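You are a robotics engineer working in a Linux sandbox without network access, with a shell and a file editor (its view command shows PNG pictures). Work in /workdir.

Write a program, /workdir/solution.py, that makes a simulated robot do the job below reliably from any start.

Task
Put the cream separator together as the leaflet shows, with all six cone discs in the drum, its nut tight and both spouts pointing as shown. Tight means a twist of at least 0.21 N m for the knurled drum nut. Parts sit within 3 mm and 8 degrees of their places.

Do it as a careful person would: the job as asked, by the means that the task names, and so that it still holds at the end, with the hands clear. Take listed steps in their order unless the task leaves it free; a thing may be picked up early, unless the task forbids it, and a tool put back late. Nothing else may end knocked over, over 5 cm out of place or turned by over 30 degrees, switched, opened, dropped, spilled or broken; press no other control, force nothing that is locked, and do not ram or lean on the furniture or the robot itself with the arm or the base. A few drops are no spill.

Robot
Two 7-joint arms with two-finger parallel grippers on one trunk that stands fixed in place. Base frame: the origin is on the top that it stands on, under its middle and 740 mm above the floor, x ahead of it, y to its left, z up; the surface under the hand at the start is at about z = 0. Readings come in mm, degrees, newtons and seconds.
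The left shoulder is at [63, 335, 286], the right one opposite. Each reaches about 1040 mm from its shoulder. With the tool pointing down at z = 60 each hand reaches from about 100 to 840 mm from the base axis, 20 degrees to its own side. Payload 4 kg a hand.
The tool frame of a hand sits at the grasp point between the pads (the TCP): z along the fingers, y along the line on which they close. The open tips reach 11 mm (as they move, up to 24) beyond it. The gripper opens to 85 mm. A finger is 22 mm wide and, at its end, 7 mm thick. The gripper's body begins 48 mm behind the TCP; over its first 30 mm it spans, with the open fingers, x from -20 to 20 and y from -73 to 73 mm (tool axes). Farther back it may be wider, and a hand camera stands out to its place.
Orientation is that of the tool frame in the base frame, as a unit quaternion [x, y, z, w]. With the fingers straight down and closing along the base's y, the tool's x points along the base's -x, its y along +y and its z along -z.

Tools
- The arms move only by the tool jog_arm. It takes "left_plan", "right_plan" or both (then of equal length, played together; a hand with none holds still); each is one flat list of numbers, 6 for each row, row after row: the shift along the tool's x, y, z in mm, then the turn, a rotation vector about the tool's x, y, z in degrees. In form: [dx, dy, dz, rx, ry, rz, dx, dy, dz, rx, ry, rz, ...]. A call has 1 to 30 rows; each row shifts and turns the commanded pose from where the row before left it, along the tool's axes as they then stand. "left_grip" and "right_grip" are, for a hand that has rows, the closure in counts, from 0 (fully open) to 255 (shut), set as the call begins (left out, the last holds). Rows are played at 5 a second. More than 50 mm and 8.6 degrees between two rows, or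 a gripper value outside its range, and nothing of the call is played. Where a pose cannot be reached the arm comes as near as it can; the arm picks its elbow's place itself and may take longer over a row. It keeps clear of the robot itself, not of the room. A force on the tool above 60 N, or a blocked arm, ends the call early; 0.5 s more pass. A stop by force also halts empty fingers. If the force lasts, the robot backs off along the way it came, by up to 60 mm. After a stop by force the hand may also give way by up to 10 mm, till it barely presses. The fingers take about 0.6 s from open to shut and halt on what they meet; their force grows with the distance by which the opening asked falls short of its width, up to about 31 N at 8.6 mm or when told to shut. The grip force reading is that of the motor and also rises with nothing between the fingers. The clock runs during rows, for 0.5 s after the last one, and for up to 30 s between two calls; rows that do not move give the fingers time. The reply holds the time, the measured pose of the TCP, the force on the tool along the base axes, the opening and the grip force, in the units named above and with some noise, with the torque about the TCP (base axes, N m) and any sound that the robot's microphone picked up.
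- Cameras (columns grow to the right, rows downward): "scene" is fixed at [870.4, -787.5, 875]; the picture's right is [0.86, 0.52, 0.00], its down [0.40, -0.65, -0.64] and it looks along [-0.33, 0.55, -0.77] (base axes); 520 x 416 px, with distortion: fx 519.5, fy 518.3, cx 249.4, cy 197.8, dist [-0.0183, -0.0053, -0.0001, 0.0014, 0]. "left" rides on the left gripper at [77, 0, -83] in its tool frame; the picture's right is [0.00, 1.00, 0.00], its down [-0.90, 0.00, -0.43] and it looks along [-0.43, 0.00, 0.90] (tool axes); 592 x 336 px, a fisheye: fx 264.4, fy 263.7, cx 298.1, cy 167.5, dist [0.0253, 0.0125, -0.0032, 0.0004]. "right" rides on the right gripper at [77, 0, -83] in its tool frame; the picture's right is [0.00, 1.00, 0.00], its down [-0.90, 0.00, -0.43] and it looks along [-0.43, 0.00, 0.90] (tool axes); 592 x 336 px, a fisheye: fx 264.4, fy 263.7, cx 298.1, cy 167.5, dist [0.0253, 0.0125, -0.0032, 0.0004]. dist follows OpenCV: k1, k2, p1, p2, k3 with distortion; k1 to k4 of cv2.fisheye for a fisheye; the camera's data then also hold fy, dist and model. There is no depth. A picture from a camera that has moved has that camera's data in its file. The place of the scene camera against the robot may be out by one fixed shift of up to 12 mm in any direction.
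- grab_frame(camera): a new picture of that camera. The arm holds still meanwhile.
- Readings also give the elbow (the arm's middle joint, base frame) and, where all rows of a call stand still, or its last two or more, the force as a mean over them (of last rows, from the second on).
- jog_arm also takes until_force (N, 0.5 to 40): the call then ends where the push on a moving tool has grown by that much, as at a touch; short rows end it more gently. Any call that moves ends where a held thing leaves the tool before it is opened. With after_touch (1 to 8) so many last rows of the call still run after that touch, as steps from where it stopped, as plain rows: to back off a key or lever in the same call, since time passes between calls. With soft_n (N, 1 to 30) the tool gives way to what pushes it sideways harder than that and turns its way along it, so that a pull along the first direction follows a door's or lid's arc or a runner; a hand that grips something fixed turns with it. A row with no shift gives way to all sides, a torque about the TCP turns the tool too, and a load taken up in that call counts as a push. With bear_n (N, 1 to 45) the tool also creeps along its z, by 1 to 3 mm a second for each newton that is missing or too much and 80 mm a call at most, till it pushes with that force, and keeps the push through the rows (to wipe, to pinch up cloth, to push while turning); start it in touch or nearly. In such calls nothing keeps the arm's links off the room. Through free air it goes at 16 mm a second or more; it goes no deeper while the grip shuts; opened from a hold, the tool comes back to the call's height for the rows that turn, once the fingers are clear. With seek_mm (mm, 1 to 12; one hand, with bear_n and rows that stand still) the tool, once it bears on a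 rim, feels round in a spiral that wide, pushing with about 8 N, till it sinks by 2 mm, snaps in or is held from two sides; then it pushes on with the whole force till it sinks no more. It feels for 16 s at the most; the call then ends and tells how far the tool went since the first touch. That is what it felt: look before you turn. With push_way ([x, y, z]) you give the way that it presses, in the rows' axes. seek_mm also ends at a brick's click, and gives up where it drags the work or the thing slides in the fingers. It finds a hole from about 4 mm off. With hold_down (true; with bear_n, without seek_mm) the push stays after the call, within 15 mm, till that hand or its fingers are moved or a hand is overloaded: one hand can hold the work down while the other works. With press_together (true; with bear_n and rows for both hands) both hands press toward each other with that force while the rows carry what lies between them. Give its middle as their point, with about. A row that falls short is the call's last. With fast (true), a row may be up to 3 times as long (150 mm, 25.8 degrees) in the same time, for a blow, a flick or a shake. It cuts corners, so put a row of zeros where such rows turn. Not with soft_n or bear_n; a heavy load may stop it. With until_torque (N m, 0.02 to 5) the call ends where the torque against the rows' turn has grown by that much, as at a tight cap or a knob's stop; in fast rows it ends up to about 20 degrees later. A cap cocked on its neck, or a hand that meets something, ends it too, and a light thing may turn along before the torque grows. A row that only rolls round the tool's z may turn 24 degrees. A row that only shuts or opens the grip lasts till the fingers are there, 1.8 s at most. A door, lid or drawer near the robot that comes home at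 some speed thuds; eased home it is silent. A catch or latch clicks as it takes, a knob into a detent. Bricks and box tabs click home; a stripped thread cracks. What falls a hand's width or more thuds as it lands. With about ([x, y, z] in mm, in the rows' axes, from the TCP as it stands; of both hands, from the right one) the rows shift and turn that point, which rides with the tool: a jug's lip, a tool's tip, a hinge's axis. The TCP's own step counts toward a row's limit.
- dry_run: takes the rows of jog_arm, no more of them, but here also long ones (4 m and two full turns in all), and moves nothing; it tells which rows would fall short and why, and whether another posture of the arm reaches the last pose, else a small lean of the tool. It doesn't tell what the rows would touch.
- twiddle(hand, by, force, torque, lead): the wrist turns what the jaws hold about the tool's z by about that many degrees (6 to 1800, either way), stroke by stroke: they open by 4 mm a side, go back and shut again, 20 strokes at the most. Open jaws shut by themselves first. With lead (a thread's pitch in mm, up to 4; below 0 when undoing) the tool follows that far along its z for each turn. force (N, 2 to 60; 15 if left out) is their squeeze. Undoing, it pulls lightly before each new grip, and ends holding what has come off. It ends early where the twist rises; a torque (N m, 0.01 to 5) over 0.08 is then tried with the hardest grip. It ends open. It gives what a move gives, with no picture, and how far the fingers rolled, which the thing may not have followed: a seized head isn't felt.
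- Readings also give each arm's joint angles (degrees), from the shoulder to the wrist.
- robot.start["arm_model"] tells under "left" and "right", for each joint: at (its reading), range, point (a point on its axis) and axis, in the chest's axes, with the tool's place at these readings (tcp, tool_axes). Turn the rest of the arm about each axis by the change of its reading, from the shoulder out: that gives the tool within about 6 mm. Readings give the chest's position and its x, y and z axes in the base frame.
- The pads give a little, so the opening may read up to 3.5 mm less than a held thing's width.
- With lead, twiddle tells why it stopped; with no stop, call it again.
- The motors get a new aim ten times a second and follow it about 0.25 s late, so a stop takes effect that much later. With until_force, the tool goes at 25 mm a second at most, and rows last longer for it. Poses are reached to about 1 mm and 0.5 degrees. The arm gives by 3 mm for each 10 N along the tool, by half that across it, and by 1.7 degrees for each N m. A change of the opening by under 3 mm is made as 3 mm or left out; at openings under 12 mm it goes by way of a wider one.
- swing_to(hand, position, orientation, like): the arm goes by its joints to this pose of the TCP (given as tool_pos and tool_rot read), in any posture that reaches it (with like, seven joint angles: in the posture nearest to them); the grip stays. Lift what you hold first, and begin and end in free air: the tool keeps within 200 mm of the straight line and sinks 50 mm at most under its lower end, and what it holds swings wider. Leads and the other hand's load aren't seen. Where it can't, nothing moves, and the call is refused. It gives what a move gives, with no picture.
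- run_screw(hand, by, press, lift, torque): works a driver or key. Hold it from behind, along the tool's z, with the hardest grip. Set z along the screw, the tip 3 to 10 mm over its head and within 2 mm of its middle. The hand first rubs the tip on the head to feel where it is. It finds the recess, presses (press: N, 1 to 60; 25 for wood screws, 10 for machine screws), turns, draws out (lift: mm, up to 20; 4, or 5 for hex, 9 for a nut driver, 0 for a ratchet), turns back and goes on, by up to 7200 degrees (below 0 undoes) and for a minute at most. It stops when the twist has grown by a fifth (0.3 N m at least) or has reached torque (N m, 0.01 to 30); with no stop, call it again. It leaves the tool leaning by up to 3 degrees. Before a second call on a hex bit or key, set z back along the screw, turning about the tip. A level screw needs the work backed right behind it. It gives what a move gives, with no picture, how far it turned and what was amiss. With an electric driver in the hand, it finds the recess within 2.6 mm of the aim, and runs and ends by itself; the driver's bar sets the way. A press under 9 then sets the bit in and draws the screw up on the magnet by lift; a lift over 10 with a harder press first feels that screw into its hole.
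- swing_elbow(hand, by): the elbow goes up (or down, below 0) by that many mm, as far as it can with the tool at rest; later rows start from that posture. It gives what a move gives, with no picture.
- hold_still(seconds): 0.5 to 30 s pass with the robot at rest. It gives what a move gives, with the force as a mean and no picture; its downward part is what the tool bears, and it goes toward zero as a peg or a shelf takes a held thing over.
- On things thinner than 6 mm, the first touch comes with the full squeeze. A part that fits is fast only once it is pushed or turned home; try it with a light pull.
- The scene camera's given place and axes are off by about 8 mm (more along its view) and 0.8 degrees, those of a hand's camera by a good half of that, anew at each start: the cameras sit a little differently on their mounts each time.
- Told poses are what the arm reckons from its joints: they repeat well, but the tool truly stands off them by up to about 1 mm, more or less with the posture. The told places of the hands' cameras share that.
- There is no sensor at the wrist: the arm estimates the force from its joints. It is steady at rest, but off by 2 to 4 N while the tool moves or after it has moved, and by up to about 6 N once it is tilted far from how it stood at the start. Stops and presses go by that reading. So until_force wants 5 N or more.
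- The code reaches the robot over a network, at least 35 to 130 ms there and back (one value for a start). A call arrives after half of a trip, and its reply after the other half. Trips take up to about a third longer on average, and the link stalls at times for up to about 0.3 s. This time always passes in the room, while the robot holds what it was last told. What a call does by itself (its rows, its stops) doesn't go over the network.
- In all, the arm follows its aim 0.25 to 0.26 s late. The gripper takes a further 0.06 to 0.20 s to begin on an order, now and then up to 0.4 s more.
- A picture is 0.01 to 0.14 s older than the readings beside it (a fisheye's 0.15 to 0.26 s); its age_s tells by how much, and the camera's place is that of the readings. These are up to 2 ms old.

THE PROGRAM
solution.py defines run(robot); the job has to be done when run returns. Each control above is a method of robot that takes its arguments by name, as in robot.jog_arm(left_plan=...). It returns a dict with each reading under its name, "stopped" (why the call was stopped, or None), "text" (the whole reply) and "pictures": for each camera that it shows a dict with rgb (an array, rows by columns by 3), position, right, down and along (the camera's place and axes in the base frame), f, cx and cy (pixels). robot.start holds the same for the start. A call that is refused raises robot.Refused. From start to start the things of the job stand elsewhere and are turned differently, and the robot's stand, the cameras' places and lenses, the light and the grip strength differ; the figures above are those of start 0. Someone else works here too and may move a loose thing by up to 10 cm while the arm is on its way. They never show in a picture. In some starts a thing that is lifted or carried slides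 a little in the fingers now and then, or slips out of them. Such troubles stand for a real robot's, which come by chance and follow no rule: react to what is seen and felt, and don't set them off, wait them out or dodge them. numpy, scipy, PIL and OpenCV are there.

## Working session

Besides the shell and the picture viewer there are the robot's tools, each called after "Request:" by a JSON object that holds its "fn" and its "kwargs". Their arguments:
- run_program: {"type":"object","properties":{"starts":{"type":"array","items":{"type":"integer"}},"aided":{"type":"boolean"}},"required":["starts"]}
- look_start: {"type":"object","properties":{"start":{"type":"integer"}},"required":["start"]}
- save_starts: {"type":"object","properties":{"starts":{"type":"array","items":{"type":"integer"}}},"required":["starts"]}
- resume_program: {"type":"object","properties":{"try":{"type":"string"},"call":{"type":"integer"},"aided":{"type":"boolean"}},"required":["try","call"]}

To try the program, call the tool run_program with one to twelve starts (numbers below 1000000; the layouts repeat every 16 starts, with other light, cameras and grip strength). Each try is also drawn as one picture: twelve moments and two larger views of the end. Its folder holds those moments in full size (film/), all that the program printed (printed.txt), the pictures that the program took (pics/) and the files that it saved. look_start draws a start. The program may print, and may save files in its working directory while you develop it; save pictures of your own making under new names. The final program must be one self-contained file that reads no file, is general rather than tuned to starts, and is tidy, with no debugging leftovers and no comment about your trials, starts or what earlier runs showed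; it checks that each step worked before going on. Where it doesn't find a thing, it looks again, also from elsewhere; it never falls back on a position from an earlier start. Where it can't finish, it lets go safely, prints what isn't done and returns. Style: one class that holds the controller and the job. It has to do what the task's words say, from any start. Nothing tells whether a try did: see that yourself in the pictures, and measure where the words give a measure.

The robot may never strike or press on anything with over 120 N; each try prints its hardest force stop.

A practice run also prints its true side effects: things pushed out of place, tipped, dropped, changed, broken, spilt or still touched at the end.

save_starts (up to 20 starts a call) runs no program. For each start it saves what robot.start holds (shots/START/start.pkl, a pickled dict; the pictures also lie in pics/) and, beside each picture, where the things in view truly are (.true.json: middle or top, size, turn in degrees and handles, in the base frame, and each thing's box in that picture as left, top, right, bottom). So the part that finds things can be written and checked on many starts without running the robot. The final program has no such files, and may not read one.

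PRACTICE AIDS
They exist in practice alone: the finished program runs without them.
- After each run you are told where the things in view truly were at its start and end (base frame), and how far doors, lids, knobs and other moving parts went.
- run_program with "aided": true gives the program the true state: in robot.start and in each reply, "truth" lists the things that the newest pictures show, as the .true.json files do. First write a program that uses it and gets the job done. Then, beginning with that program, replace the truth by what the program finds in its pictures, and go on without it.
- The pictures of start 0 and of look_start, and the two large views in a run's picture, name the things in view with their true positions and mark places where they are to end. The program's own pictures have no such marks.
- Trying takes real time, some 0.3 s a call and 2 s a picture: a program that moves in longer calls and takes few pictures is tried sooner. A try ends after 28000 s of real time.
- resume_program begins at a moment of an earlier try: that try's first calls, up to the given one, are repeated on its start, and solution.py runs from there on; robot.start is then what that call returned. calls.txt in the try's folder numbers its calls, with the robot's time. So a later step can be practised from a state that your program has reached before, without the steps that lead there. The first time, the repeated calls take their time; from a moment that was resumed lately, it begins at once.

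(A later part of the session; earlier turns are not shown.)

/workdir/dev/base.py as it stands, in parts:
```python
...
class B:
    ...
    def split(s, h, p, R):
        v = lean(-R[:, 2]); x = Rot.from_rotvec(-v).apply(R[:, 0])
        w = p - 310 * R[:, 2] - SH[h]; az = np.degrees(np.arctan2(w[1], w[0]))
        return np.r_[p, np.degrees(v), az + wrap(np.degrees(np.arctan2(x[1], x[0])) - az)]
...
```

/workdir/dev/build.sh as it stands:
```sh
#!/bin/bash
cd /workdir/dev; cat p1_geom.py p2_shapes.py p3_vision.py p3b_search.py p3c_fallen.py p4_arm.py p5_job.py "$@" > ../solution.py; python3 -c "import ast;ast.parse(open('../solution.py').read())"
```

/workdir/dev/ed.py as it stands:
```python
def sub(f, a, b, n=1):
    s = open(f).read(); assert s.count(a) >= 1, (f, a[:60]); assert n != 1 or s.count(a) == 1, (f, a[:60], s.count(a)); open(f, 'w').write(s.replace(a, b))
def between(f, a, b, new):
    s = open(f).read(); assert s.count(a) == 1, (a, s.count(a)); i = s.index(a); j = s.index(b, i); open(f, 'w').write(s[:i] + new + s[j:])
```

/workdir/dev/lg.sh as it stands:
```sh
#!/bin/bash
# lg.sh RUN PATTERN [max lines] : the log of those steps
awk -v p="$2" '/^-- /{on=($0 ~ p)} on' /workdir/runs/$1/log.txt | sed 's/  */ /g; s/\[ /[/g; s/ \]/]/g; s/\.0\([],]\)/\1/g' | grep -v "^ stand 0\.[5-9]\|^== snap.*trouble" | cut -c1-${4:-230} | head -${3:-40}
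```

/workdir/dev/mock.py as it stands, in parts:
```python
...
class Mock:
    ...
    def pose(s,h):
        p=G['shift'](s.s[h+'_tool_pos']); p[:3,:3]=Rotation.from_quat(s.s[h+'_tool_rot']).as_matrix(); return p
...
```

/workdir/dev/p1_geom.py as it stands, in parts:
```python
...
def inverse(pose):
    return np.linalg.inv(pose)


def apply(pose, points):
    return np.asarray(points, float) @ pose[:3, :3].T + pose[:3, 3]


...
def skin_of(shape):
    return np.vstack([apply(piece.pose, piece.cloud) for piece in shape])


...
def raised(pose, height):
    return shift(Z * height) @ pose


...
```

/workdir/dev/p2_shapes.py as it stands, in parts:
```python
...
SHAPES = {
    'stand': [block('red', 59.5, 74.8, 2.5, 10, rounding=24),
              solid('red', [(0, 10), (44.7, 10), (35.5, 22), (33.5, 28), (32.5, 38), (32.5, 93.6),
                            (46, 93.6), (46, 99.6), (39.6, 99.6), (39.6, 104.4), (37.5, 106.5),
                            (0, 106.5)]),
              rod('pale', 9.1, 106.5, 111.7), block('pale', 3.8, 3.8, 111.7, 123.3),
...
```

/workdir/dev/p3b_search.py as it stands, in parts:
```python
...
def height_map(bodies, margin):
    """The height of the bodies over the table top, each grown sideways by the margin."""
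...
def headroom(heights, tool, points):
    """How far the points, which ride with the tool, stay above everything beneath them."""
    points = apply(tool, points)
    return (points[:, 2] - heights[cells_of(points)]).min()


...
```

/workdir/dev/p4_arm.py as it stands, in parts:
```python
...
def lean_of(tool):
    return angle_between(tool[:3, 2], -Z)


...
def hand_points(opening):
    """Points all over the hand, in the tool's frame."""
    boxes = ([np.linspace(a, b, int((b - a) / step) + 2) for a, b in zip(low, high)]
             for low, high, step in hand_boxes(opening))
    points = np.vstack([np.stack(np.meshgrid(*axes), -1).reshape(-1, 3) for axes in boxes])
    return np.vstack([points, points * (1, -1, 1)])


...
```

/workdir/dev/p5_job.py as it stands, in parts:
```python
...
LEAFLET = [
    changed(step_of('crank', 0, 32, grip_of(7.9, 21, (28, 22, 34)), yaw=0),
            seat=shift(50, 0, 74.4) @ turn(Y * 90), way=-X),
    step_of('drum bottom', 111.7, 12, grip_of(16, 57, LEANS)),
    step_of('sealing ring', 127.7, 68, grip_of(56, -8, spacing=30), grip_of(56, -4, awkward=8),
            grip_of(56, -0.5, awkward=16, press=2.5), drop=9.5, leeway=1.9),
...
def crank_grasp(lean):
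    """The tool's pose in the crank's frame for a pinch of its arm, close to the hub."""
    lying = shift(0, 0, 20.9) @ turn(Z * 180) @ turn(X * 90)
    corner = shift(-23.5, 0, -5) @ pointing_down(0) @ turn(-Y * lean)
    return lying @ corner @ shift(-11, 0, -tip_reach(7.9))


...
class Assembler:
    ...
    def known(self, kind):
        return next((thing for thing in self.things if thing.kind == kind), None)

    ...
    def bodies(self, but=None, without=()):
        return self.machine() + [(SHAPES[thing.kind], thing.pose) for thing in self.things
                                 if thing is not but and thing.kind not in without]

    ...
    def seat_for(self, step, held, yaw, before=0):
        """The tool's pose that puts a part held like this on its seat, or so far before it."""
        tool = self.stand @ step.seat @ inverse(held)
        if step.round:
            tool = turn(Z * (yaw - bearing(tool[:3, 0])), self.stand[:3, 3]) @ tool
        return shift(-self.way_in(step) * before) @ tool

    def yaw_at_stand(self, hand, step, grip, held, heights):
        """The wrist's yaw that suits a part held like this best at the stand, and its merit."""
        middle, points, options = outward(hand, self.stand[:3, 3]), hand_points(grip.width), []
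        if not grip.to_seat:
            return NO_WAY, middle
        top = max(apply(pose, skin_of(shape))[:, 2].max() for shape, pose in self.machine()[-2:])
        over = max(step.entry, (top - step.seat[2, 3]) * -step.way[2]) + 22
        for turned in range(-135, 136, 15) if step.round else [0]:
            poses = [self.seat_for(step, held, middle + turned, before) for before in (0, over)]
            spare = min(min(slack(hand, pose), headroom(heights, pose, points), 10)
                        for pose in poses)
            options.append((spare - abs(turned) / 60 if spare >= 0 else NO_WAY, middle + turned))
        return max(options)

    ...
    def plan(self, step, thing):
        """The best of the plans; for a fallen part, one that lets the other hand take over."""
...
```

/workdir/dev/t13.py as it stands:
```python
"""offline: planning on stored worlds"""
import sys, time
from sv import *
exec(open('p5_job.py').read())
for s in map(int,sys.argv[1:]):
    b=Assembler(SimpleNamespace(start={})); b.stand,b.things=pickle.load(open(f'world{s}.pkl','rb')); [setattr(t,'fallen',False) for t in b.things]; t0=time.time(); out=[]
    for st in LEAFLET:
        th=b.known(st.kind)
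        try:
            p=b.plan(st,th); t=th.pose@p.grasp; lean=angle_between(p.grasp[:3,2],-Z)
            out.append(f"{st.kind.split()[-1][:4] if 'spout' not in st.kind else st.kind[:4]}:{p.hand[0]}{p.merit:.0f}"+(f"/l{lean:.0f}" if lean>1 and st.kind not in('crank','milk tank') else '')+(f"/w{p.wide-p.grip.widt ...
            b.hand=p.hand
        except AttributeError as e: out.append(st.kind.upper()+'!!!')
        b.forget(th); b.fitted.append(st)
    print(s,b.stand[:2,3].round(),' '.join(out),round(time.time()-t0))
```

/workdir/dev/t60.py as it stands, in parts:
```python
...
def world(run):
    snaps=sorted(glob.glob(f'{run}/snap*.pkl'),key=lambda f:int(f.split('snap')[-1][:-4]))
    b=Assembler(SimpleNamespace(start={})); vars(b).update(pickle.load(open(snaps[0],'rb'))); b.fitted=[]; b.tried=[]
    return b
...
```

```bash
cd /workdir/dev; export OMP_NUM_THREADS=1 OPENBLAS_NUM_THREADS=1; grep -n "CELL\b" p3b_search.py | head -3; cat t60.py | head -20; cat > t69.py <<'E'
exec(open('t60.py').read().split("if __name__")[0])
def marg(b,around,pts):
    return max([-1]+[m for m in range(0,30,2) if headroom(height_map(around,m),np.eye(4),pts)>0])
for run in sorted(glob.glob('/workdir/runs/0[45][0-9]_start*'),key=lambda r:int(r.split('start')[1])%16):
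    n=int(run.split('start')[1])
    if not run.split('/')[-1].startswith(('049','054','057','058')) or n%16 not in (2,6,7,11,12,13,15): continue
    b=world(run); step=LEAFLET[0]; crank=b.known('crank'); around=b.bodies(crank)[1:]
    out=[]
    for lean in (28,22,34):
        held=inverse(crank_grasp(lean))
        out.append([marg(b,around,apply(b.seat_for(step,held,0,bf),hand_points(7.9))) for bf in (0,39,47,54)])
    held=inverse(crank_grasp(28))
    p=b.plan(step,crank)
    print(n%16,n,out,'crank',[marg(b,around,apply(raised(b.seat_for(step,held,0,bf)@held,up),skin_of(SHAPES['crank']))) for bf,up in ((0,-2),(35,-2),(39,-2),(47,3))],round(p.merit),p.direct,round(lean_of(crank.pose@p.grasp)))
E
python3 t69.py
```

```text
8:CELL, MAP_CORNER, MAP_SIZE = 2, np.array([130, -760]), (340, 710)
12:    return tuple(np.clip((points[:, :2] - MAP_CORNER) / CELL + 0.5, 0,
22:    size = 2 * round(margin / CELL) + 1
"""clearance of the crank's way in, for all surveyed worlds"""
import sys, glob, pickle
exec(''.join(open('/workdir/dev/'+f).read() for f in ('p1_geom.py','p2_shapes.py','p3_vision.py','p3b_search.py','p3c_fallen.py','p4_arm.py','p5_job.py')))
def world(run):
    snaps=sorted(glob.glob(f'{run}/snap*.pkl'),key=lambda f:int(f.split('snap')[-1][:-4]))
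    b=Assembler(SimpleNamespace(start={})); vars(b).update(pickle.load(open(snaps[0],'rb'))); b.fitted=[]; b.tried=[]
    return b
if __name__=='__main__':
  for run in sorted(glob.glob('/workdir/runs/05[478]_start*')):
    b=world(run); step=LEAFLET[0]; crank=b.known('crank')
    skin=skin_of(SHAPES['crank'])[::3]
    out=[]
    for without in ((),BOARDS):
        for margin in (0,6,14,25):
            h=height_map(b.bodies(crank,without)[1:],margin)
            out.append(min(headroom(h,shift(-b.way_in(step)*k)@b.stand@step.seat,skin) for k in (0,20,39,47)))
    m=b.judge(step,crank)
    ms=[m(h,g,gr) for h in HANDS for g,gr,*_ in grasps(step)]
    tray=(inverse(b.stand)@b.known('tray').pose)[:2,3]
    n=int(run.split('start')[1])
2 178 [[28, 28, 28, 28], [28, 28, 28, 28], [28, 28, 28, 28]] crank [28, 8, 4, 24] 52 True 28
2 114 [[28, 28, 28, 28], [28, 28, 28, 28], [28, 28, 28, 28]] crank [28, 8, 4, 24] 52 True 28
6 182 [[28, 28, 28, 24], [28, 28, 28, 24], [28, 28, 28, 24]] crank [28, 4, 0, 20] 52 True 28
6 118 [[28, 28, 28, 24], [28, 28, 28, 24], [28, 28, 28, 26]] crank [28, 6, 2, 20] 52 True 28
6 150 [[28, 28, 28, 26], [28, 28, 28, 26], [28, 28, 28, 26]] crank [28, 6, 2, 22] 52 True 28
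7 183 [[12, 12, 6, 0], [10, -1, -1, -1], [20, 28, 28, 28]] crank [28, 28, 28, 28] -58 False 28
7 119 [[10, 14, 8, 0], [6, 0, -1, -1], [22, 28, 28, 28]] crank [28, 28, 28, 28] -58 False 28
7 151 [[10, 16, 8, 2], [8, 0, -1, -1], [20, 28, 28, 28]] crank [28, 28, 28, 28] -58 False 28
7 151 [[10, 16, 8, 4], [8, 2, 0, -1], [26, 28, 28, 28]] crank [28, 28, 28, 28] -57 False 28
11 155 [[28, 28, 28, 28], [28, 28, 28, 28], [28, 28, 28, 28]] crank [28, 10, 6, 28] 53 True 28
11 123 [[28, 28, 28, 28], [28, 28, 28, 28], [28, 28, 28, 28]] crank [28, 12, 8, 28] 53 True 28
11 187 [[28, 28, 28, 28], [28, 28, 28, 28], [28, 28, 28, 28]] crank [28, 10, 8, 28] 53 True 28
11 171 [[28, 28, 28, 28], [28, 28, 28, 28], [28, 28, 28, 28]] crank [28, 10, 6, 28] 53 True 28
12 172 [[28, 28, 28, 28], [-1, 8, 16, 24], [28, 28, 28, 28]] crank [28, 20, 16, 28] 45 True 28
12 188 [[28, 28, 28, 28], [-1, 8, 16, 22], [28, 28, 28, 28]] crank [28, 20, 16, 28] 46 True 28
12 156 [[28, 28, 28, 28], [-1, 10, 18, 22], [28, 28, 28, 28]] crank [28, 22, 18, 28] 46 True 28
12 124 [[28, 28, 28, 28], [-1, 10, 16, 24], [28, 28, 28, 28]] crank [28, 20, 16, 28] 47 True 28
13 157 [[28, 28, 28, 28], [28, 28, 28, 28], [28, 28, 28, 28]] crank [28, 8, 4, 22] 52 True 28
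13 173 [[28, 28, 28, 28], [28, 28, 28, 28], [28, 28, 28, 28]] crank [28, 6, 2, 22] 52 True 28
13 189 [[28, 28, 28, 28], [28, 28, 28, 28], [28, 28, 28, 28]] crank [28, 6, 2, 22] 52 True 28
13 125 [[28, 28, 28, 28], [28, 28, 28, 28], [28, 28, 28, 28]] crank [28, 4, 2, 22] 52 True 28
15 175 [[28, 28, 28, 28], [28, 28, 28, 28], [28, 28, 28, 28]] crank [28, 6, 2, 22] 52 True 28
15 175 [[28, 28, 28, 28], [28, 28, 28, 28], [28, 28, 28, 28]] crank [28, 6, 2, 22] 53 True 28
15 159 [[28, 28, 28, 28], [28, 28, 28, 28], [28, 28, 28, 28]] crank [28, 6, 2, 22] 53 True 28
```

```bash
cd /workdir/dev; export OMP_NUM_THREADS=1 OPENBLAS_NUM_THREADS=1
python3 - <<'E'
from ed import *
sub('p5_job.py',"over = max(step.entry, (top - step.seat[2, 3]) * -step.way[2]) + 22","over = max(step.entry, top - step.seat[2, 3]) + 22 if step.way[2] else step.entry + 7")
E
python3 t69.py | cut -c1-150 | grep "^7\|^12" & python3 t13.py 0 1 2 3 4 5 6 7 9 11 12 15 > /tmp/t13_after.txt 2>&1; wait; diff <(sed 's/ [0-9]*$//' /tmp/t13_before.txt) <(sed 's/ [0-9]*$//' /tmp/t13_after.txt); ./build.sh x_debug.py r_all.py; timeout 500 python3 mock.py 6 2>&1 | tail -8
```

```text
7 183 [[12, 12, 6, 0], [10, -1, -1, -1], [20, 28, 28, 28]] crank [28, 28, 28, 28] 52 True 28
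7 119 [[10, 14, 8, 0], [6, 0, -1, -1], [22, 28, 28, 28]] crank [28, 28, 28, 28] 52 True 28
7 151 [[10, 16, 8, 2], [8, 0, -1, -1], [20, 28, 28, 28]] crank [28, 28, 28, 28] 52 True 28
7 151 [[10, 16, 8, 4], [8, 2, 0, -1], [26, 28, 28, 28]] crank [28, 28, 28, 28] 53 True 28
12 172 [[28, 28, 28, 28], [-1, 8, 16, 24], [28, 28, 28, 28]] crank [28, 20, 16, 28] 50 True 28
12 188 [[28, 28, 28, 28], [-1, 8, 16, 22], [28, 28, 28, 28]] crank [28, 20, 16, 28] 50 True 28
12 156 [[28, 28, 28, 28], [-1, 10, 18, 22], [28, 28, 28, 28]] crank [28, 22, 18, 28] 51 True 28
12 124 [[28, 28, 28, 28], [-1, 10, 16, 24], [28, 28, 28, 28]] crank [28, 20, 16, 28] 51 True 28
8c8
< 7 [523. -87.] cran:l48 bott:r53 ring:r53 disc:r53 disc:r53 disc:r53 disc:r53 disc:r53 disc:r53 hood:r53 nut:r53 skim:l53/LIP crea:l53 cham:l53 floa:r53 tank:l52 tap:r47/l8
---
> 7 [523. -87.] cran:l53 bott:r53 ring:r53 disc:r53 disc:r53 disc:r53 disc:r53 disc:r53 disc:r53 hood:r53 nut:r53 skim:l53/LIP crea:l53 cham:l53 floa:r53 tank:l52 tap:r47/l8
11c11
< 12 [528.  16.] cran:l46 bott:r53 ring:r53 disc:r53 disc:r53 disc:r53 disc:r53 disc:r53 disc:r53 hood:r53 nut:r53 skim:l53/LIP crea:l53 cham:l53 floa:r53 tank:l53 tap:l48/l8
---
> 12 [528.  16.] cran:l51 bott:r53 ring:r53 disc:r53 disc:r53 disc:r53 disc:r53 disc:r53 disc:r53 hood:r53 nut:r53 skim:l53/LIP crea:l53 cham:l53 floa:r53 tank:l53 tap:l48/l8
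17 fitted; finished ; t 454.20000000000005 ['skim milk spout needed another grip.']
```

```bash
cd /workdir/dev; ./build.sh x_debug.py e25.py
```

```text
(no output)
```

Request:
{"fn": "run_program", "kwargs": {"starts": [212,215,216,217,221,222,223,224,225,226]}}

```text
start 212: the program ran to its end; ended at 238 s after 110 calls; force stops 0; side effects: none; picture: runs/063_start212/film.png
truly, at the start (base frame, mm): separator stand middle [520.0, -75.0, 62.0], turned 90.0 degrees; crank middle [422.0, 150.0, 21.0], turned 88.0 degrees; drum bottom middle [471.0, -412.0, 52.0], turned 47.0 degrees; sealing ring middle [515.0, -321.0, 24.0], turned 90.0 degrees; cone disc middle [676.0, -405.0, 29.0], turned 90.0 degrees; cone disc middle [675.0, -320.0, 29.0], turned 90.0 degrees; cone disc middle [675.0, -235.0, 29.0], turned 90.0 degrees; cone disc middle [596.0, -406.0, 29.0], turned 90.0 degrees; cone disc middle [595.0, -321.0, 29.0], turned 90.0 degrees; cone disc middle [595.0, -236.0, 29.0], turned 90.0 degrees; drum hood middle [673.0, -74.0, 25.0], turned 31.0 degrees; skim milk spout middle [632.0, 171.0, 44.0], turned 38.0 degrees; cream spout middle [527.0, 180.0, 31.0], turned 138.0 degrees; float chamber middle [652.0, 369.0, 31.0], turned -144.0 degrees; float middle [410.0, -288.0, 24.0], turned 84.0 degrees; milk tank middle [446.0, 315.0, 53.0], turned 88.0 degrees
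truly, at the end (base frame, mm): separator stand middle [519.0, -67.0, 62.0], turned 90.0 degrees; crank middle [519.0, 6.0, 47.0], turned 90.0 degrees; drum bottom middle [519.0, -78.0, 154.0], turned 91.0 degrees; sealing ring middle [515.0, -321.0, 24.0], turned 90.0 degrees; cone disc middle [676.0, -405.0, 29.0], turned 90.0 degrees; cone disc middle [675.0, -320.0, 29.0], turned 90.0 degrees; cone disc middle [675.0, -235.0, 29.0], turned 90.0 degrees; cone disc middle [596.0, -406.0, 29.0], turned 90.0 degrees; cone disc middle [595.0, -321.0, 29.0], turned 90.0 degrees; cone disc middle [595.0, -236.0, 29.0], turned 90.0 degrees; drum hood middle [673.0, -74.0, 25.0], turned 31.0 degrees; skim milk spout middle [632.0, 171.0, 44.0], turned 38.0 degrees; cream spout middle [527.0, 180.0, 31.0], turned 138.0 degrees; float chamber middle [652.0, 369.0, 31.0], turned -144.0 degrees; float middle [410.0, -288.0, 24.0], turned 84.0 degrees; milk tank middle [446.0, 315.0, 53.0], turned 88.0 degrees
surprise
2 fitted; finished ; t 238.2 ['crank met something on its way down.', 'stand needed more room.']

start 215: the program ran to its end; ended at 224 s after 100 calls; force stops 0; side effects: none; picture: runs/063_start215/film.png
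truly, at the start (base frame, mm): separator stand middle [520.0, -76.0, 62.0], turned 104.0 degrees; crank middle [442.0, 171.0, 21.0], turned 88.0 degrees; drum bottom middle [569.0, -479.0, 42.0], turned 50.0 degrees; sealing ring middle [507.0, -311.0, 24.0], turned 87.0 degrees; cone disc middle [662.0, -406.0, 29.0], turned 87.0 degrees; cone disc middle [667.0, -321.0, 29.0], turned 87.0 degrees; cone disc middle [672.0, -236.0, 29.0], turned 87.0 degrees; cone disc middle [582.0, -401.0, 29.0], turned 87.0 degrees; cone disc middle [587.0, -316.0, 29.0], turned 87.0 degrees; cone disc middle [592.0, -231.0, 29.0], turned 87.0 degrees; drum hood middle [356.0, 37.0, 25.0], turned 137.0 degrees; skim milk spout middle [652.0, 190.0, 44.0], turned 38.0 degrees; cream spout middle [547.0, 201.0, 31.0], turned 138.0 degrees; float chamber middle [654.0, 438.0, 27.0], turned 12.0 degrees; float middle [397.0, -291.0, 24.0], turned -55.0 degrees; milk tank middle [478.0, 401.0, 53.0], turned 86.0 degrees
truly, at the end (base frame, mm): separator stand middle [515.0, -69.0, 62.0], turned 104.0 degrees; crank middle [497.0, 2.0, 47.0], turned 104.0 degrees; drum bottom middle [517.0, -80.0, 154.0], turned 105.0 degrees; sealing ring middle [507.0, -311.0, 24.0], turned 87.0 degrees; cone disc middle [662.0, -406.0, 29.0], turned 87.0 degrees; cone disc middle [667.0, -321.0, 29.0], turned 87.0 degrees; cone disc middle [672.0, -236.0, 29.0], turned 87.0 degrees; cone disc middle [582.0, -401.0, 29.0], turned 87.0 degrees; cone disc middle [587.0, -316.0, 29.0], turned 87.0 degrees; cone disc middle [592.0, -231.0, 29.0], turned 87.0 degrees; drum hood middle [356.0, 37.0, 25.0], turned 137.0 degrees; skim milk spout middle [652.0, 190.0, 44.0], turned 38.0 degrees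; cream spout middle [547.0, 201.0, 31.0], turned 138.0 degrees; float chamber middle [654.0, 438.0, 27.0], turned 12.0 degrees; float middle [397.0, -291.0, 24.0], turned -55.0 degrees; milk tank middle [478.0, 401.0, 53.0], turned 86.0 degrees
surprise
2 fitted; finished ; t 224.3 ['crank met something on its way down.', 'stand needed more room.']

start 216: the program ran to its end; ended at 236 s after 103 calls; force stops 0; side effects: none; picture: runs/063_start216/film.png
truly, at the start (base frame, mm): separator stand middle [537.0, -175.0, 62.0], turned 83.0 degrees; crank middle [435.0, 71.0, 21.0], turned 86.0 degrees; drum bottom middle [422.0, -587.0, 42.0], turned 158.0 degrees; sealing ring middle [508.0, -410.0, 24.0], turned 88.0 degrees; cone disc middle [666.0, -499.0, 29.0], turned 88.0 degrees; cone disc middle [668.0, -414.0, 29.0], turned 88.0 degrees; cone disc middle [670.0, -329.0, 29.0], turned 88.0 degrees; cone disc middle [586.0, -497.0, 29.0], turned 88.0 degrees; cone disc middle [588.0, -412.0, 29.0], turned 88.0 degrees; cone disc middle [591.0, -327.0, 29.0], turned 88.0 degrees; drum hood middle [679.0, -78.0, 25.0], turned 128.0 degrees; skim milk spout middle [645.0, 82.0, 44.0], turned 36.0 degrees; cream spout middle [541.0, 96.0, 31.0], turned 136.0 degrees; float chamber middle [713.0, 323.0, 26.0], turned -91.0 degrees; float middle [505.0, -600.0, 14.0], turned -81.0 degrees; milk tank middle [503.0, 311.0, 53.0], turned -126.0 degrees
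truly, at the end (base frame, mm): separator stand middle [543.0, -147.0, 62.0], turned 84.0 degrees; crank middle [551.0, -75.0, 47.0], turned 84.0 degrees; drum bottom middle [542.0, -158.0, 154.0], turned 178.0 degrees; sealing ring middle [508.0, -410.0, 24.0], turned 88.0 degrees; cone disc middle [666.0, -499.0, 29.0], turned 88.0 degrees; cone disc middle [668.0, -414.0, 29.0], turned 88.0 degrees; cone disc middle [670.0, -329.0, 29.0], turned 88.0 degrees; cone disc middle [586.0, -497.0, 29.0], turned 88.0 degrees; cone disc middle [588.0, -412.0, 29.0], turned 88.0 degrees; cone disc middle [591.0, -327.0, 29.0], turned 88.0 degrees; drum hood middle [679.0, -78.0, 25.0], turned 128.0 degrees; skim milk spout middle [645.0, 82.0, 44.0], turned 36.0 degrees; cream spout middle [541.0, 96.0, 31.0], turned 136.0 degrees; float chamber middle [713.0, 323.0, 26.0], turned -91.0 degrees; float middle [505.0, -600.0, 14.0], turned -81.0 degrees; milk tank middle [503.0, 311.0, 53.0], turned -126.0 degrees
surprise
2 fitted; finished ; t 236.1 ['crank met something on its way down.', 'stand needed more room.']

start 217: the program ran to its end; ended at 318 s after 124 calls; force stops 0; side effects: cs crank is still touched; picture: runs/063_start217/film.png
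truly, at the start (base frame, mm): separator stand middle [517.0, -174.0, 62.0], turned 96.0 degrees; crank middle [461.0, 62.0, 21.0], turned 89.0 degrees; drum bottom middle [497.0, -504.0, 52.0], turned 86.0 degrees; sealing ring middle [503.0, -419.0, 24.0], turned 86.0 degrees; cone disc middle [657.0, -515.0, 29.0], turned 86.0 degrees; cone disc middle [663.0, -430.0, 29.0], turned 86.0 degrees; cone disc middle [669.0, -346.0, 29.0], turned 86.0 degrees; cone disc middle [577.0, -510.0, 29.0], turned 86.0 degrees; cone disc middle [583.0, -425.0, 29.0], turned 86.0 degrees; cone disc middle [589.0, -340.0, 29.0], turned 86.0 degrees; drum hood middle [509.0, -335.0, 35.0], turned 86.0 degrees; skim milk spout middle [670.0, 87.0, 44.0], turned 39.0 degrees; cream spout middle [565.0, 94.0, 31.0], turned 139.0 degrees; float chamber middle [707.0, 335.0, 27.0], turned 86.0 degrees; float middle [417.0, -527.0, 24.0], turned -153.0 degrees; milk tank middle [560.0, 334.0, 49.0], turned 172.0 degrees
truly, at the end (base frame, mm): separator stand middle [591.0, -152.0, 62.0], turned 97.0 degrees; crank middle [393.0, -27.0, 75.0], turned 90.0 degrees; drum bottom middle [497.0, -504.0, 52.0], turned 86.0 degrees; sealing ring middle [503.0, -419.0, 24.0], turned 86.0 degrees; cone disc middle [657.0, -515.0, 29.0], turned 86.0 degrees; cone disc middle [663.0, -430.0, 29.0], turned 86.0 degrees; cone disc middle [669.0, -346.0, 29.0], turned 86.0 degrees; cone disc middle [577.0, -510.0, 29.0], turned 86.0 degrees; cone disc middle [583.0, -425.0, 29.0], turned 86.0 degrees; cone disc middle [589.0, -340.0, 29.0], turned 86.0 degrees; drum hood middle [509.0, -335.0, 35.0], turned 86.0 degrees; skim milk spout middle [670.0, 87.0, 44.0], turned 39.0 degrees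; cream spout middle [565.0, 94.0, 31.0], turned 139.0 degrees; float chamber middle [707.0, 335.0, 27.0], turned 86.0 degrees; float middle [417.0, -527.0, 24.0], turned -153.0 degrees; milk tank middle [560.0, 334.0, 49.0], turned 172.0 degrees
surprise
0 fitted; finished ; t 318.0 ['stand has been moved.', 'stand needed more room.', 'left arm was stopped on its way.', 'left arm was stopped on its way.', 'left arm was stopped on its way.', 'left arm was stopped on its way.', 'left arm was stopped on its way.', 'left arm was stopped on its way.', 'left arm was stopped on its way.', 'left arm was stopped on its way.', 'left arm was stopped on its way.', 'left arm was stopped on its way.', 'left arm was stopped on its way.', 'left arm was stopped on its way.', ' step failed too often.', 'left arm was stopped on its way.', 'left arm was stopped on its way.', 'left arm was stopped on its way.']

start 221: the program ran to its end; ended at 224 s after 100 calls; force stops 0; side effects: none; picture: runs/063_start221/film.png
truly, at the start (base frame, mm): separator stand middle [520.0, -175.0, 62.0], turned 90.0 degrees; crank middle [434.0, 34.0, 21.0], turned 92.0 degrees; drum bottom middle [512.0, -603.0, 42.0], turned -6.0 degrees; sealing ring middle [503.0, -447.0, 24.0], turned 96.0 degrees; cone disc middle [671.0, -515.0, 29.0], turned 96.0 degrees; cone disc middle [662.0, -430.0, 29.0], turned 96.0 degrees; cone disc middle [654.0, -346.0, 29.0], turned 96.0 degrees; cone disc middle [592.0, -523.0, 29.0], turned 96.0 degrees; cone disc middle [583.0, -439.0, 29.0], turned 96.0 degrees; cone disc middle [574.0, -354.0, 29.0], turned 96.0 degrees; drum hood middle [686.0, -139.0, 25.0], turned -30.0 degrees; skim milk spout middle [642.0, 68.0, 44.0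], turned 42.0 degrees; cream spout middle [537.0, 71.0, 31.0], turned 142.0 degrees; float chamber middle [683.0, 230.0, 31.0], turned 77.0 degrees; float middle [649.0, -255.0, 14.0], turned -116.0 degrees; milk tank middle [383.0, 280.0, 49.0], turned -129.0 degrees
truly, at the end (base frame, mm): separator stand middle [512.0, -179.0, 62.0], turned 89.0 degrees; crank middle [513.0, -106.0, 47.0], turned 89.0 degrees; drum bottom middle [512.0, -190.0, 154.0], turned 92.0 degrees; sealing ring middle [503.0, -447.0, 24.0], turned 96.0 degrees; cone disc middle [671.0, -515.0, 29.0], turned 96.0 degrees; cone disc middle [662.0, -430.0, 29.0], turned 96.0 degrees; cone disc middle [654.0, -346.0, 29.0], turned 96.0 degrees; cone disc middle [592.0, -523.0, 29.0], turned 96.0 degrees; cone disc middle [583.0, -439.0, 29.0], turned 96.0 degrees; cone disc middle [574.0, -354.0, 29.0], turned 96.0 degrees; drum hood middle [686.0, -139.0, 25.0], turned -30.0 degrees; skim milk spout middle [642.0, 68.0, 44.0], turned 42.0 degrees; cream spout middle [537.0, 71.0, 31.0], turned 142.0 degrees; float chamber middle [683.0, 230.0, 31.0], turned 77.0 degrees; float middle [649.0, -255.0, 14.0], turned -116.0 degrees; milk tank middle [383.0, 280.0, 49.0], turned -129.0 degrees
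surprise
2 fitted; finished ; t 223.7 ['crank met something on its way down.', 'stand needed more room.']

start 222: the program ran to its end; ended at 262 s after 135 calls; force stops 0; side effects: none; picture: runs/063_start222/film.png
truly, at the start (base frame, mm): separator stand middle [518.0, -127.0, 62.0], turned 96.0 degrees; crank middle [435.0, 108.0, 21.0], turned 83.0 degrees; drum bottom middle [626.0, -534.0, 42.0], turned -5.0 degrees; sealing ring middle [502.0, -350.0, 24.0], turned 89.0 degrees; cone disc middle [661.0, -436.0, 29.0], turned 89.0 degrees; cone disc middle [662.0, -351.0, 29.0], turned 89.0 degrees; cone disc middle [663.0, -266.0, 29.0], turned 89.0 degrees; cone disc middle [581.0, -436.0, 29.0], turned 89.0 degrees; cone disc middle [582.0, -351.0, 29.0], turned 89.0 degrees; cone disc middle [583.0, -266.0, 29.0], turned 89.0 degrees; drum hood middle [655.0, -55.0, 25.0], turned 144.0 degrees; skim milk spout middle [646.0, 112.0, 44.0], turned 33.0 degrees; cream spout middle [543.0, 130.0, 31.0], turned 133.0 degrees; float chamber middle [627.0, 319.0, 31.0], turned -99.0 degrees; float middle [437.0, -549.0, 14.0], turned -179.0 degrees; milk tank middle [446.0, 362.0, 51.0], turned -58.0 degrees
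truly, at the end (base frame, mm): separator stand middle [486.0, -107.0, 62.0], turned 94.0 degrees; crank middle [480.0, -34.0, 47.0], turned 94.0 degrees; drum bottom middle [487.0, -118.0, 154.0], turned 98.0 degrees; sealing ring middle [502.0, -350.0, 24.0], turned 89.0 degrees; cone disc middle [661.0, -436.0, 29.0], turned 89.0 degrees; cone disc middle [662.0, -351.0, 29.0], turned 89.0 degrees; cone disc middle [663.0, -266.0, 29.0], turned 89.0 degrees; cone disc middle [581.0, -436.0, 29.0], turned 89.0 degrees; cone disc middle [582.0, -351.0, 29.0], turned 89.0 degrees; cone disc middle [583.0, -266.0, 29.0], turned 89.0 degrees; drum hood middle [655.0, -55.0, 25.0], turned 144.0 degrees; skim milk spout middle [646.0, 112.0, 44.0], turned 33.0 degrees; cream spout middle [543.0, 130.0, 31.0], turned 133.0 degrees; float chamber middle [627.0, 319.0, 31.0], turned -99.0 degrees; float middle [437.0, -549.0, 14.0], turned -179.0 degrees; milk tank middle [446.0, 362.0, 51.0], turned -58.0 degrees
surprise
2 fitted; finished ; t 261.7 ['stand is not where it was.', 'stand is not where it was.', 'stand needed more room.']

start 223: the program ran to its end; ended at 231 s after 102 calls; force stops 0; side effects: none; picture: runs/063_start223/film.png
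truly, at the start (base frame, mm): separator stand middle [530.0, -77.0, 62.0], turned 91.0 degrees; crank middle [442.0, 132.0, 21.0], turned 91.0 degrees; drum bottom middle [680.0, -448.0, 42.0], turned -178.0 degrees; sealing ring middle [509.0, -300.0, 24.0], turned 93.0 degrees; cone disc middle [673.0, -377.0, 29.0], turned 93.0 degrees; cone disc middle [669.0, -292.0, 29.0], turned 93.0 degrees; cone disc middle [665.0, -207.0, 29.0], turned 93.0 degrees; cone disc middle [593.0, -381.0, 29.0], turned 93.0 degrees; cone disc middle [589.0, -296.0, 29.0], turned 93.0 degrees; cone disc middle [585.0, -211.0, 29.0], turned 93.0 degrees; drum hood middle [505.0, -215.0, 35.0], turned 93.0 degrees; skim milk spout middle [650.0, 165.0, 44.0], turned 41.0 degrees; cream spout middle [545.0, 168.0, 31.0], turned 141.0 degrees; float chamber middle [650.0, 352.0, 31.0], turned 23.0 degrees; float middle [357.0, 18.0, 14.0], turned -101.0 degrees; milk tank middle [487.0, 412.0, 48.0], turned -103.0 degrees
truly, at the end (base frame, mm): separator stand middle [522.0, -79.0, 62.0], turned 90.0 degrees; crank middle [521.0, -7.0, 47.0], turned 90.0 degrees; drum bottom middle [522.0, -90.0, 154.0], turned -86.0 degrees; sealing ring middle [509.0, -300.0, 24.0], turned 93.0 degrees; cone disc middle [673.0, -377.0, 29.0], turned 93.0 degrees; cone disc middle [669.0, -292.0, 29.0], turned 93.0 degrees; cone disc middle [665.0, -207.0, 29.0], turned 93.0 degrees; cone disc middle [593.0, -381.0, 29.0], turned 93.0 degrees; cone disc middle [589.0, -296.0, 29.0], turned 93.0 degrees; cone disc middle [585.0, -211.0, 29.0], turned 93.0 degrees; drum hood middle [505.0, -215.0, 35.0], turned 93.0 degrees; skim milk spout middle [650.0, 165.0, 44.0], turned 41.0 degrees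; cream spout middle [545.0, 168.0, 31.0], turned 141.0 degrees; float chamber middle [650.0, 352.0, 31.0], turned 23.0 degrees; float middle [357.0, 18.0, 14.0], turned -101.0 degrees; milk tank middle [487.0, 412.0, 48.0], turned -103.0 degrees
surprise
2 fitted; finished ; t 230.5 ['crank met something on its way down.', 'stand needed more room.']

start 224: the program ran to its end; ended at 242 s after 111 calls; force stops 0; side effects: none; picture: runs/063_start224/film.png
truly, at the start (base frame, mm): separator stand middle [526.0, -178.0, 62.0], turned 91.0 degrees; crank middle [452.0, 44.0, 21.0], turned 87.0 degrees; drum bottom middle [412.0, -549.0, 42.0], turned 146.0 degrees; sealing ring middle [500.0, -405.0, 24.0], turned 91.0 degrees; cone disc middle [661.0, -488.0, 29.0], turned 91.0 degrees; cone disc middle [660.0, -403.0, 29.0], turned 91.0 degrees; cone disc middle [660.0, -318.0, 29.0], turned 91.0 degrees; cone disc middle [581.0, -489.0, 29.0], turned 91.0 degrees; cone disc middle [580.0, -404.0, 29.0], turned 91.0 degrees; cone disc middle [580.0, -319.0, 29.0], turned 91.0 degrees; drum hood middle [676.0, -172.0, 25.0], turned 36.0 degrees; skim milk spout middle [662.0, 62.0, 44.0], turned 37.0 degrees; cream spout middle [558.0, 73.0, 31.0], turned 137.0 degrees; float chamber middle [665.0, 268.0, 31.0], turned 156.0 degrees; float middle [494.0, -491.0, 24.0], turned 74.0 degrees; milk tank middle [460.0, 303.0, 51.0], turned -130.0 degrees
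truly, at the end (base frame, mm): separator stand middle [525.0, -171.0, 62.0], turned 92.0 degrees; crank middle [523.0, -99.0, 47.0], turned 92.0 degrees; drum bottom middle [525.0, -182.0, 154.0], turned 174.0 degrees; sealing ring middle [500.0, -405.0, 24.0], turned 91.0 degrees; cone disc middle [661.0, -488.0, 29.0], turned 91.0 degrees; cone disc middle [660.0, -403.0, 29.0], turned 91.0 degrees; cone disc middle [660.0, -318.0, 29.0], turned 91.0 degrees; cone disc middle [581.0, -489.0, 29.0], turned 91.0 degrees; cone disc middle [580.0, -404.0, 29.0], turned 91.0 degrees; cone disc middle [580.0, -319.0, 29.0], turned 91.0 degrees; drum hood middle [676.0, -172.0, 25.0], turned 36.0 degrees; skim milk spout middle [662.0, 62.0, 44.0], turned 37.0 degrees; cream spout middle [558.0, 73.0, 31.0], turned 137.0 degrees; float chamber middle [665.0, 268.0, 31.0], turned 156.0 degrees; float middle [494.0, -491.0, 24.0], turned 74.0 degrees; milk tank middle [460.0, 303.0, 51.0], turned -130.0 degrees
surprise
2 fitted; finished ; t 242.4 ['crank met something on its way down.', 'stand needed more room.', 'stand needed more room.']

start 225: the program ran to its end; ended at 252 s after 127 calls; force stops 0; side effects: none; picture: runs/063_start225/film.png
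truly, at the start (base frame, mm): separator stand middle [550.0, -74.0, 62.0], turned 89.0 degrees; crank middle [422.0, 150.0, 21.0], turned 90.0 degrees; drum bottom middle [558.0, -480.0, 42.0], turned -127.0 degrees; sealing ring middle [523.0, -315.0, 24.0], turned 90.0 degrees; cone disc middle [683.0, -401.0, 29.0], turned 90.0 degrees; cone disc middle [683.0, -316.0, 29.0], turned 90.0 degrees; cone disc middle [684.0, -231.0, 29.0], turned 90.0 degrees; cone disc middle [603.0, -400.0, 29.0], turned 90.0 degrees; cone disc middle [603.0, -315.0, 29.0], turned 90.0 degrees; cone disc middle [604.0, -230.0, 29.0], turned 90.0 degrees; drum hood middle [696.0, -22.0, 25.0], turned 45.0 degrees; skim milk spout middle [631.0, 178.0, 44.0], turned 40.0 degrees; cream spout middle [526.0, 184.0, 31.0], turned 140.0 degrees; float chamber middle [601.0, 351.0, 31.0], turned -105.0 degrees; float middle [415.0, -364.0, 24.0], turned -144.0 degrees; milk tank middle [367.0, 368.0, 50.0], turned 2.0 degrees
truly, at the end (base frame, mm): separator stand middle [551.0, -60.0, 62.0], turned 89.0 degrees; crank middle [553.0, 13.0, 47.0], turned 89.0 degrees; drum bottom middle [551.0, -71.0, 154.0], turned -84.0 degrees; sealing ring middle [523.0, -315.0, 24.0], turned 90.0 degrees; cone disc middle [683.0, -401.0, 29.0], turned 90.0 degrees; cone disc middle [683.0, -316.0, 29.0], turned 90.0 degrees; cone disc middle [684.0, -231.0, 29.0], turned 90.0 degrees; cone disc middle [603.0, -400.0, 29.0], turned 90.0 degrees; cone disc middle [603.0, -315.0, 29.0], turned 90.0 degrees; cone disc middle [604.0, -230.0, 29.0], turned 90.0 degrees; drum hood middle [696.0, -22.0, 25.0], turned 45.0 degrees; skim milk spout middle [631.0, 178.0, 44.0], turned 40.0 degrees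; cream spout middle [526.0, 184.0, 31.0], turned 140.0 degrees; float chamber middle [601.0, 351.0, 31.0], turned -105.0 degrees; float middle [415.0, -364.0, 24.0], turned -144.0 degrees; milk tank middle [367.0, 368.0, 50.0], turned 2.0 degrees
surprise
2 fitted; finished ; t 251.9 ['crank met something on its way down.', 'stand needed more room.']

start 226: the program ran to its end; ended at 212 s after 95 calls; force stops 0; side effects: none; picture: runs/063_start226/film.png
truly, at the start (base frame, mm): separator stand middle [520.0, -175.0, 62.0], turned 90.0 degrees; crank middle [421.0, 56.0, 21.0], turned 80.0 degrees; drum bottom middle [496.0, -570.0, 44.0], turned -130.0 degrees; sealing ring middle [505.0, -420.0, 24.0], turned 90.0 degrees; cone disc middle [665.0, -505.0, 29.0], turned 90.0 degrees; cone disc middle [665.0, -420.0, 29.0], turned 90.0 degrees; cone disc middle [665.0, -335.0, 29.0], turned 90.0 degrees; cone disc middle [585.0, -505.0, 29.0], turned 90.0 degrees; cone disc middle [585.0, -420.0, 29.0], turned 90.0 degrees; cone disc middle [585.0, -335.0, 29.0], turned 90.0 degrees; drum hood middle [422.0, -446.0, 35.0], turned 23.0 degrees; skim milk spout middle [632.0, 48.0, 44.0], turned 30.0 degrees; cream spout middle [529.0, 72.0, 31.0], turned 130.0 degrees; float chamber middle [700.0, 283.0, 27.0], turned 91.0 degrees; float middle [588.0, -604.0, 14.0], turned 74.0 degrees; milk tank middle [483.0, 271.0, 53.0], turned 172.0 degrees
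truly, at the end (base frame, mm): separator stand middle [511.0, -177.0, 62.0], turned 90.0 degrees; crank middle [512.0, -104.0, 47.0], turned 89.0 degrees; drum bottom middle [510.0, -188.0, 154.0], turned -88.0 degrees; sealing ring middle [505.0, -420.0, 24.0], turned 90.0 degrees; cone disc middle [665.0, -505.0, 29.0], turned 90.0 degrees; cone disc middle [665.0, -420.0, 29.0], turned 90.0 degrees; cone disc middle [665.0, -335.0, 29.0], turned 90.0 degrees; cone disc middle [585.0, -505.0, 29.0], turned 90.0 degrees; cone disc middle [585.0, -420.0, 29.0], turned 90.0 degrees; cone disc middle [585.0, -335.0, 29.0], turned 90.0 degrees; drum hood middle [422.0, -446.0, 35.0], turned 23.0 degrees; skim milk spout middle [632.0, 48.0, 44.0], turned 30.0 degrees; cream spout middle [529.0, 72.0, 31.0], turned 130.0 degrees; float chamber middle [700.0, 283.0, 27.0], turned 91.0 degrees; float middle [588.0, -604.0, 14.0], turned 74.0 degrees; milk tank middle [483.0, 271.0, 53.0], turned 172.0 degrees
surprise
2 fitted; finished ; t 212.2 ['crank met something on its way down.', 'stand needed more room.']
```

```bash
cd /workdir/dev; ./lg.sh 063_start217 "0 crank" 90 330 | grep -v "row F"
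```

```text
-- 0 crank
 room 0
 plan left merit 52.1 wide 26 grip 7.9/21 lean 90 [465.9 46.8 42.7] z[-26.9 0.2] yaw -0.4
 fit crank 0.83 [487.2 26.2 20.8] z[0.4 57.3] yaw 179.6
 moved 0.5 loc p0046_l_crank []
 push short -1.3 off [-0.8 -0.6 -1.3] F [-1.9, -1.1, 3] n 48
 shut 8.0
 picked l pos [466, 48.5, 75.3] open 8.0 35.0 q [12, 61, -32, 64, 12, 83, -39] elb -24 n 52
 push short 0.6 off [1.8 -0.3 0.6] F [-1.2, 3, -5.2] n 54
 held 0.40 d [0.5 -0.2 0.3] [-0.3 -0.6 -0.1] open 8.0 p0055_l_crank [] [509.6 -89. 80.3]
Trying again: the stand has been moved.
 trouble l pos [485.3, -69.8, 59.5] open 8.0 34.6 q [92, 63, 33, 104, 79, 32, -158] elb -31 n 55
 []
-- 0 crank
 room 80
 push short -0.2 off [-1.1 -0.8 -0.2] F [-0.5, 0, 0.7] n 61
 shut 9.0
Trying again: the stand needed more room.
 trouble l pos [467.8, 450.2, 301.4] open 8.0 34.8 q [3, 17, 27, 88, 171, -75, -155] elb -4 n 69
 []
 unfold l pos [467.8, 450.2, 301.4] open 8.0 34.8 q [3, 17, 27, 88, 171, -75, -155] elb -4 n 69
 unfolded l pos [467.8, 450.2, 301.4] open 8.0 34.8 q [3, 17, 27, 88, 171, -75, -155] elb -4 n 70
-- 0 crank
 room 0
 ![71] left hand out of reach, approached as far as the arm can: row 11 (row 11: the arm would meet the robot's body; short by 8.0 mm and 1.0 degrees)
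Trying again: the left arm was stopped on its way.
 trouble l pos [549.6, 0.2, 191] open 8.0 34.5 q [102, 77, 93, 111, 99, -32, -174] elb -246 n 71
 []
 unfold l pos [468.7, 450.7, 302.4] open 8.0 34.8 q [6, 17, 31, 88, 170, -76, -154] elb -5 n 73
 unfolded l pos [468.7, 450.7, 302.4] open 8.0 34.8 q [6, 17, 31, 88, 170, -76, -154] elb -5 n 74
-- 0 crank
 room 0
 ![75] left hand out of reach, approached as far as the arm can: row 11 (row 11: the arm would meet the robot's body; short by 8.0 mm and 1.0 degrees)
Trying again: the left arm was stopped on its way.
 trouble l pos [548.7, 0.5, 189.7] open 8.0 35.2 q [102, 75, 92, 111, 100, -30, -175] elb -237 n 75
 []
 unfold l pos [470.5, 451.1, 302.6] open 8.0 34.0 q [1, 17, 24, 87, 172, -76, -156] elb -3 n 77
 unfolded l pos [470.5, 451.1, 302.6] open 8.0 34.0 q [1, 17, 24, 87, 172, -76, -156] elb -3 n 78
-- 0 crank
 room 0
 ![79] left hand out of reach, approached as far as the arm can: row 11 (row 11: the arm would meet the robot's body; short by 8.0 mm and 1.0 degrees)
Trying again: the left arm was stopped on its way.
 trouble l pos [548.8, 0.8, 190.4] open 8.0 34.7 q [102, 76, 92, 111, 100, -31, -174] elb -240 n 79
 []
 unfold l pos [467.9, 451.1, 299.9] open 8.0 35.5 q [7, 18, 33, 88, 169, -76, -153] elb -5 n 81
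 unfolded l pos [467.9, 451.1, 299.9] open 8.0 35.5 q [7, 18, 33, 88, 169, -76, -153] elb -5 n 82
-- 0 crank
 room 0
 ![83] left hand out of reach, approached as far as the arm can: row 11 (row 11: the arm would meet the robot's body; short by 8.0 mm and 1.0 degrees)
Trying again: the left arm was stopped on its way.
 trouble l pos [546.5, -0.3, 190.8] open 8.0 34.5 q [103, 74, 91, 111, 101, -29, -175] elb -230 n 83
 []
 unfold l pos [468.7, 451.5, 298.7] open 8.0 34.6 q [32, 33, 82, 89, 146, -86, -128] elb -58 n 85
 unfolded l pos [468.7, 451.5, 298.7] open 8.0 34.6 q [32, 33, 82, 89, 146, -86, -128] elb -58 n 86
-- 0 crank
 room 0
 ![87] left hand out of reach, approached as far as the arm can: row 11 (row 11: the arm would meet the robot's body; short by 7.0 mm and 1.0 degrees)
Trying again: the left arm was stopped on its way.
 trouble l pos [549, -0.2, 189.8] open 8.0 34.9 q [102, 76, 92, 110, 101, -30, -176] elb -239 n 87
 []
 unfold l pos [470.4, 451.5, 299.5] open 8.0 34.4 q [3, 17, 28, 88, 171, -76, -154] elb -4 n 89
 unfolded l pos [470.4, 451.5, 299.5] open 8.0 34.4 q [3, 17, 28, 88, 171, -76, -154] elb -4 n 90
-- 0 crank
 room 0
 ![91] left hand out of reach, approached as far as the arm can: row 11 (row 11: the arm would meet the robot's body; short by 8.0 mm and 1.0 degrees)
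Trying again: the left arm was stopped on its way.
 trouble l pos [548.5, 1.2, 190.5] open 8.0 35.0 q [102, 75, 91, 111, 100, -29, -174] elb -234 n 91
 []
 unfold l pos [469.5, 450.6, 301.1] open 8.0 35.0 q [0, 17, 23, 88, 172, -76, -156] elb -3 n 93
 unfolded l pos [469.5, 450.6, 301.1] open 8.0 35.0 q [0, 17, 23, 88, 172, -76, -156] elb -3 n 94
-- 0 crank
 room 0
 ![95] left hand out of reach, approached as far as the arm can: row 11 (row 11: the arm would meet the robot's body; short by 8.0 mm and 1.0 degrees)
Trying again: the left arm was stopped on its way.
 trouble l pos [546.2, -0.2, 189.8] open 8.0 34.8 q [103, 74, 91, 111, 101, -29, -174] elb -228 n 95
 []
 unfold l pos [468, 451.5, 301] open 8.0 35.5 q [3, 17, 27, 88, 171, -75, -155] elb -3 n 97
 unfolded l pos [468, 451.5, 301] open 8.0 35.5 q [3, 17, 27, 88, 171, -75, -155] elb -3 n 98
-- 0 crank
 room 0
 ![99] left hand out of reach, approached as far as the arm can: row 11 (row 11: the arm would meet the robot's body; short by 8.0 mm and 1.0 degrees)
```

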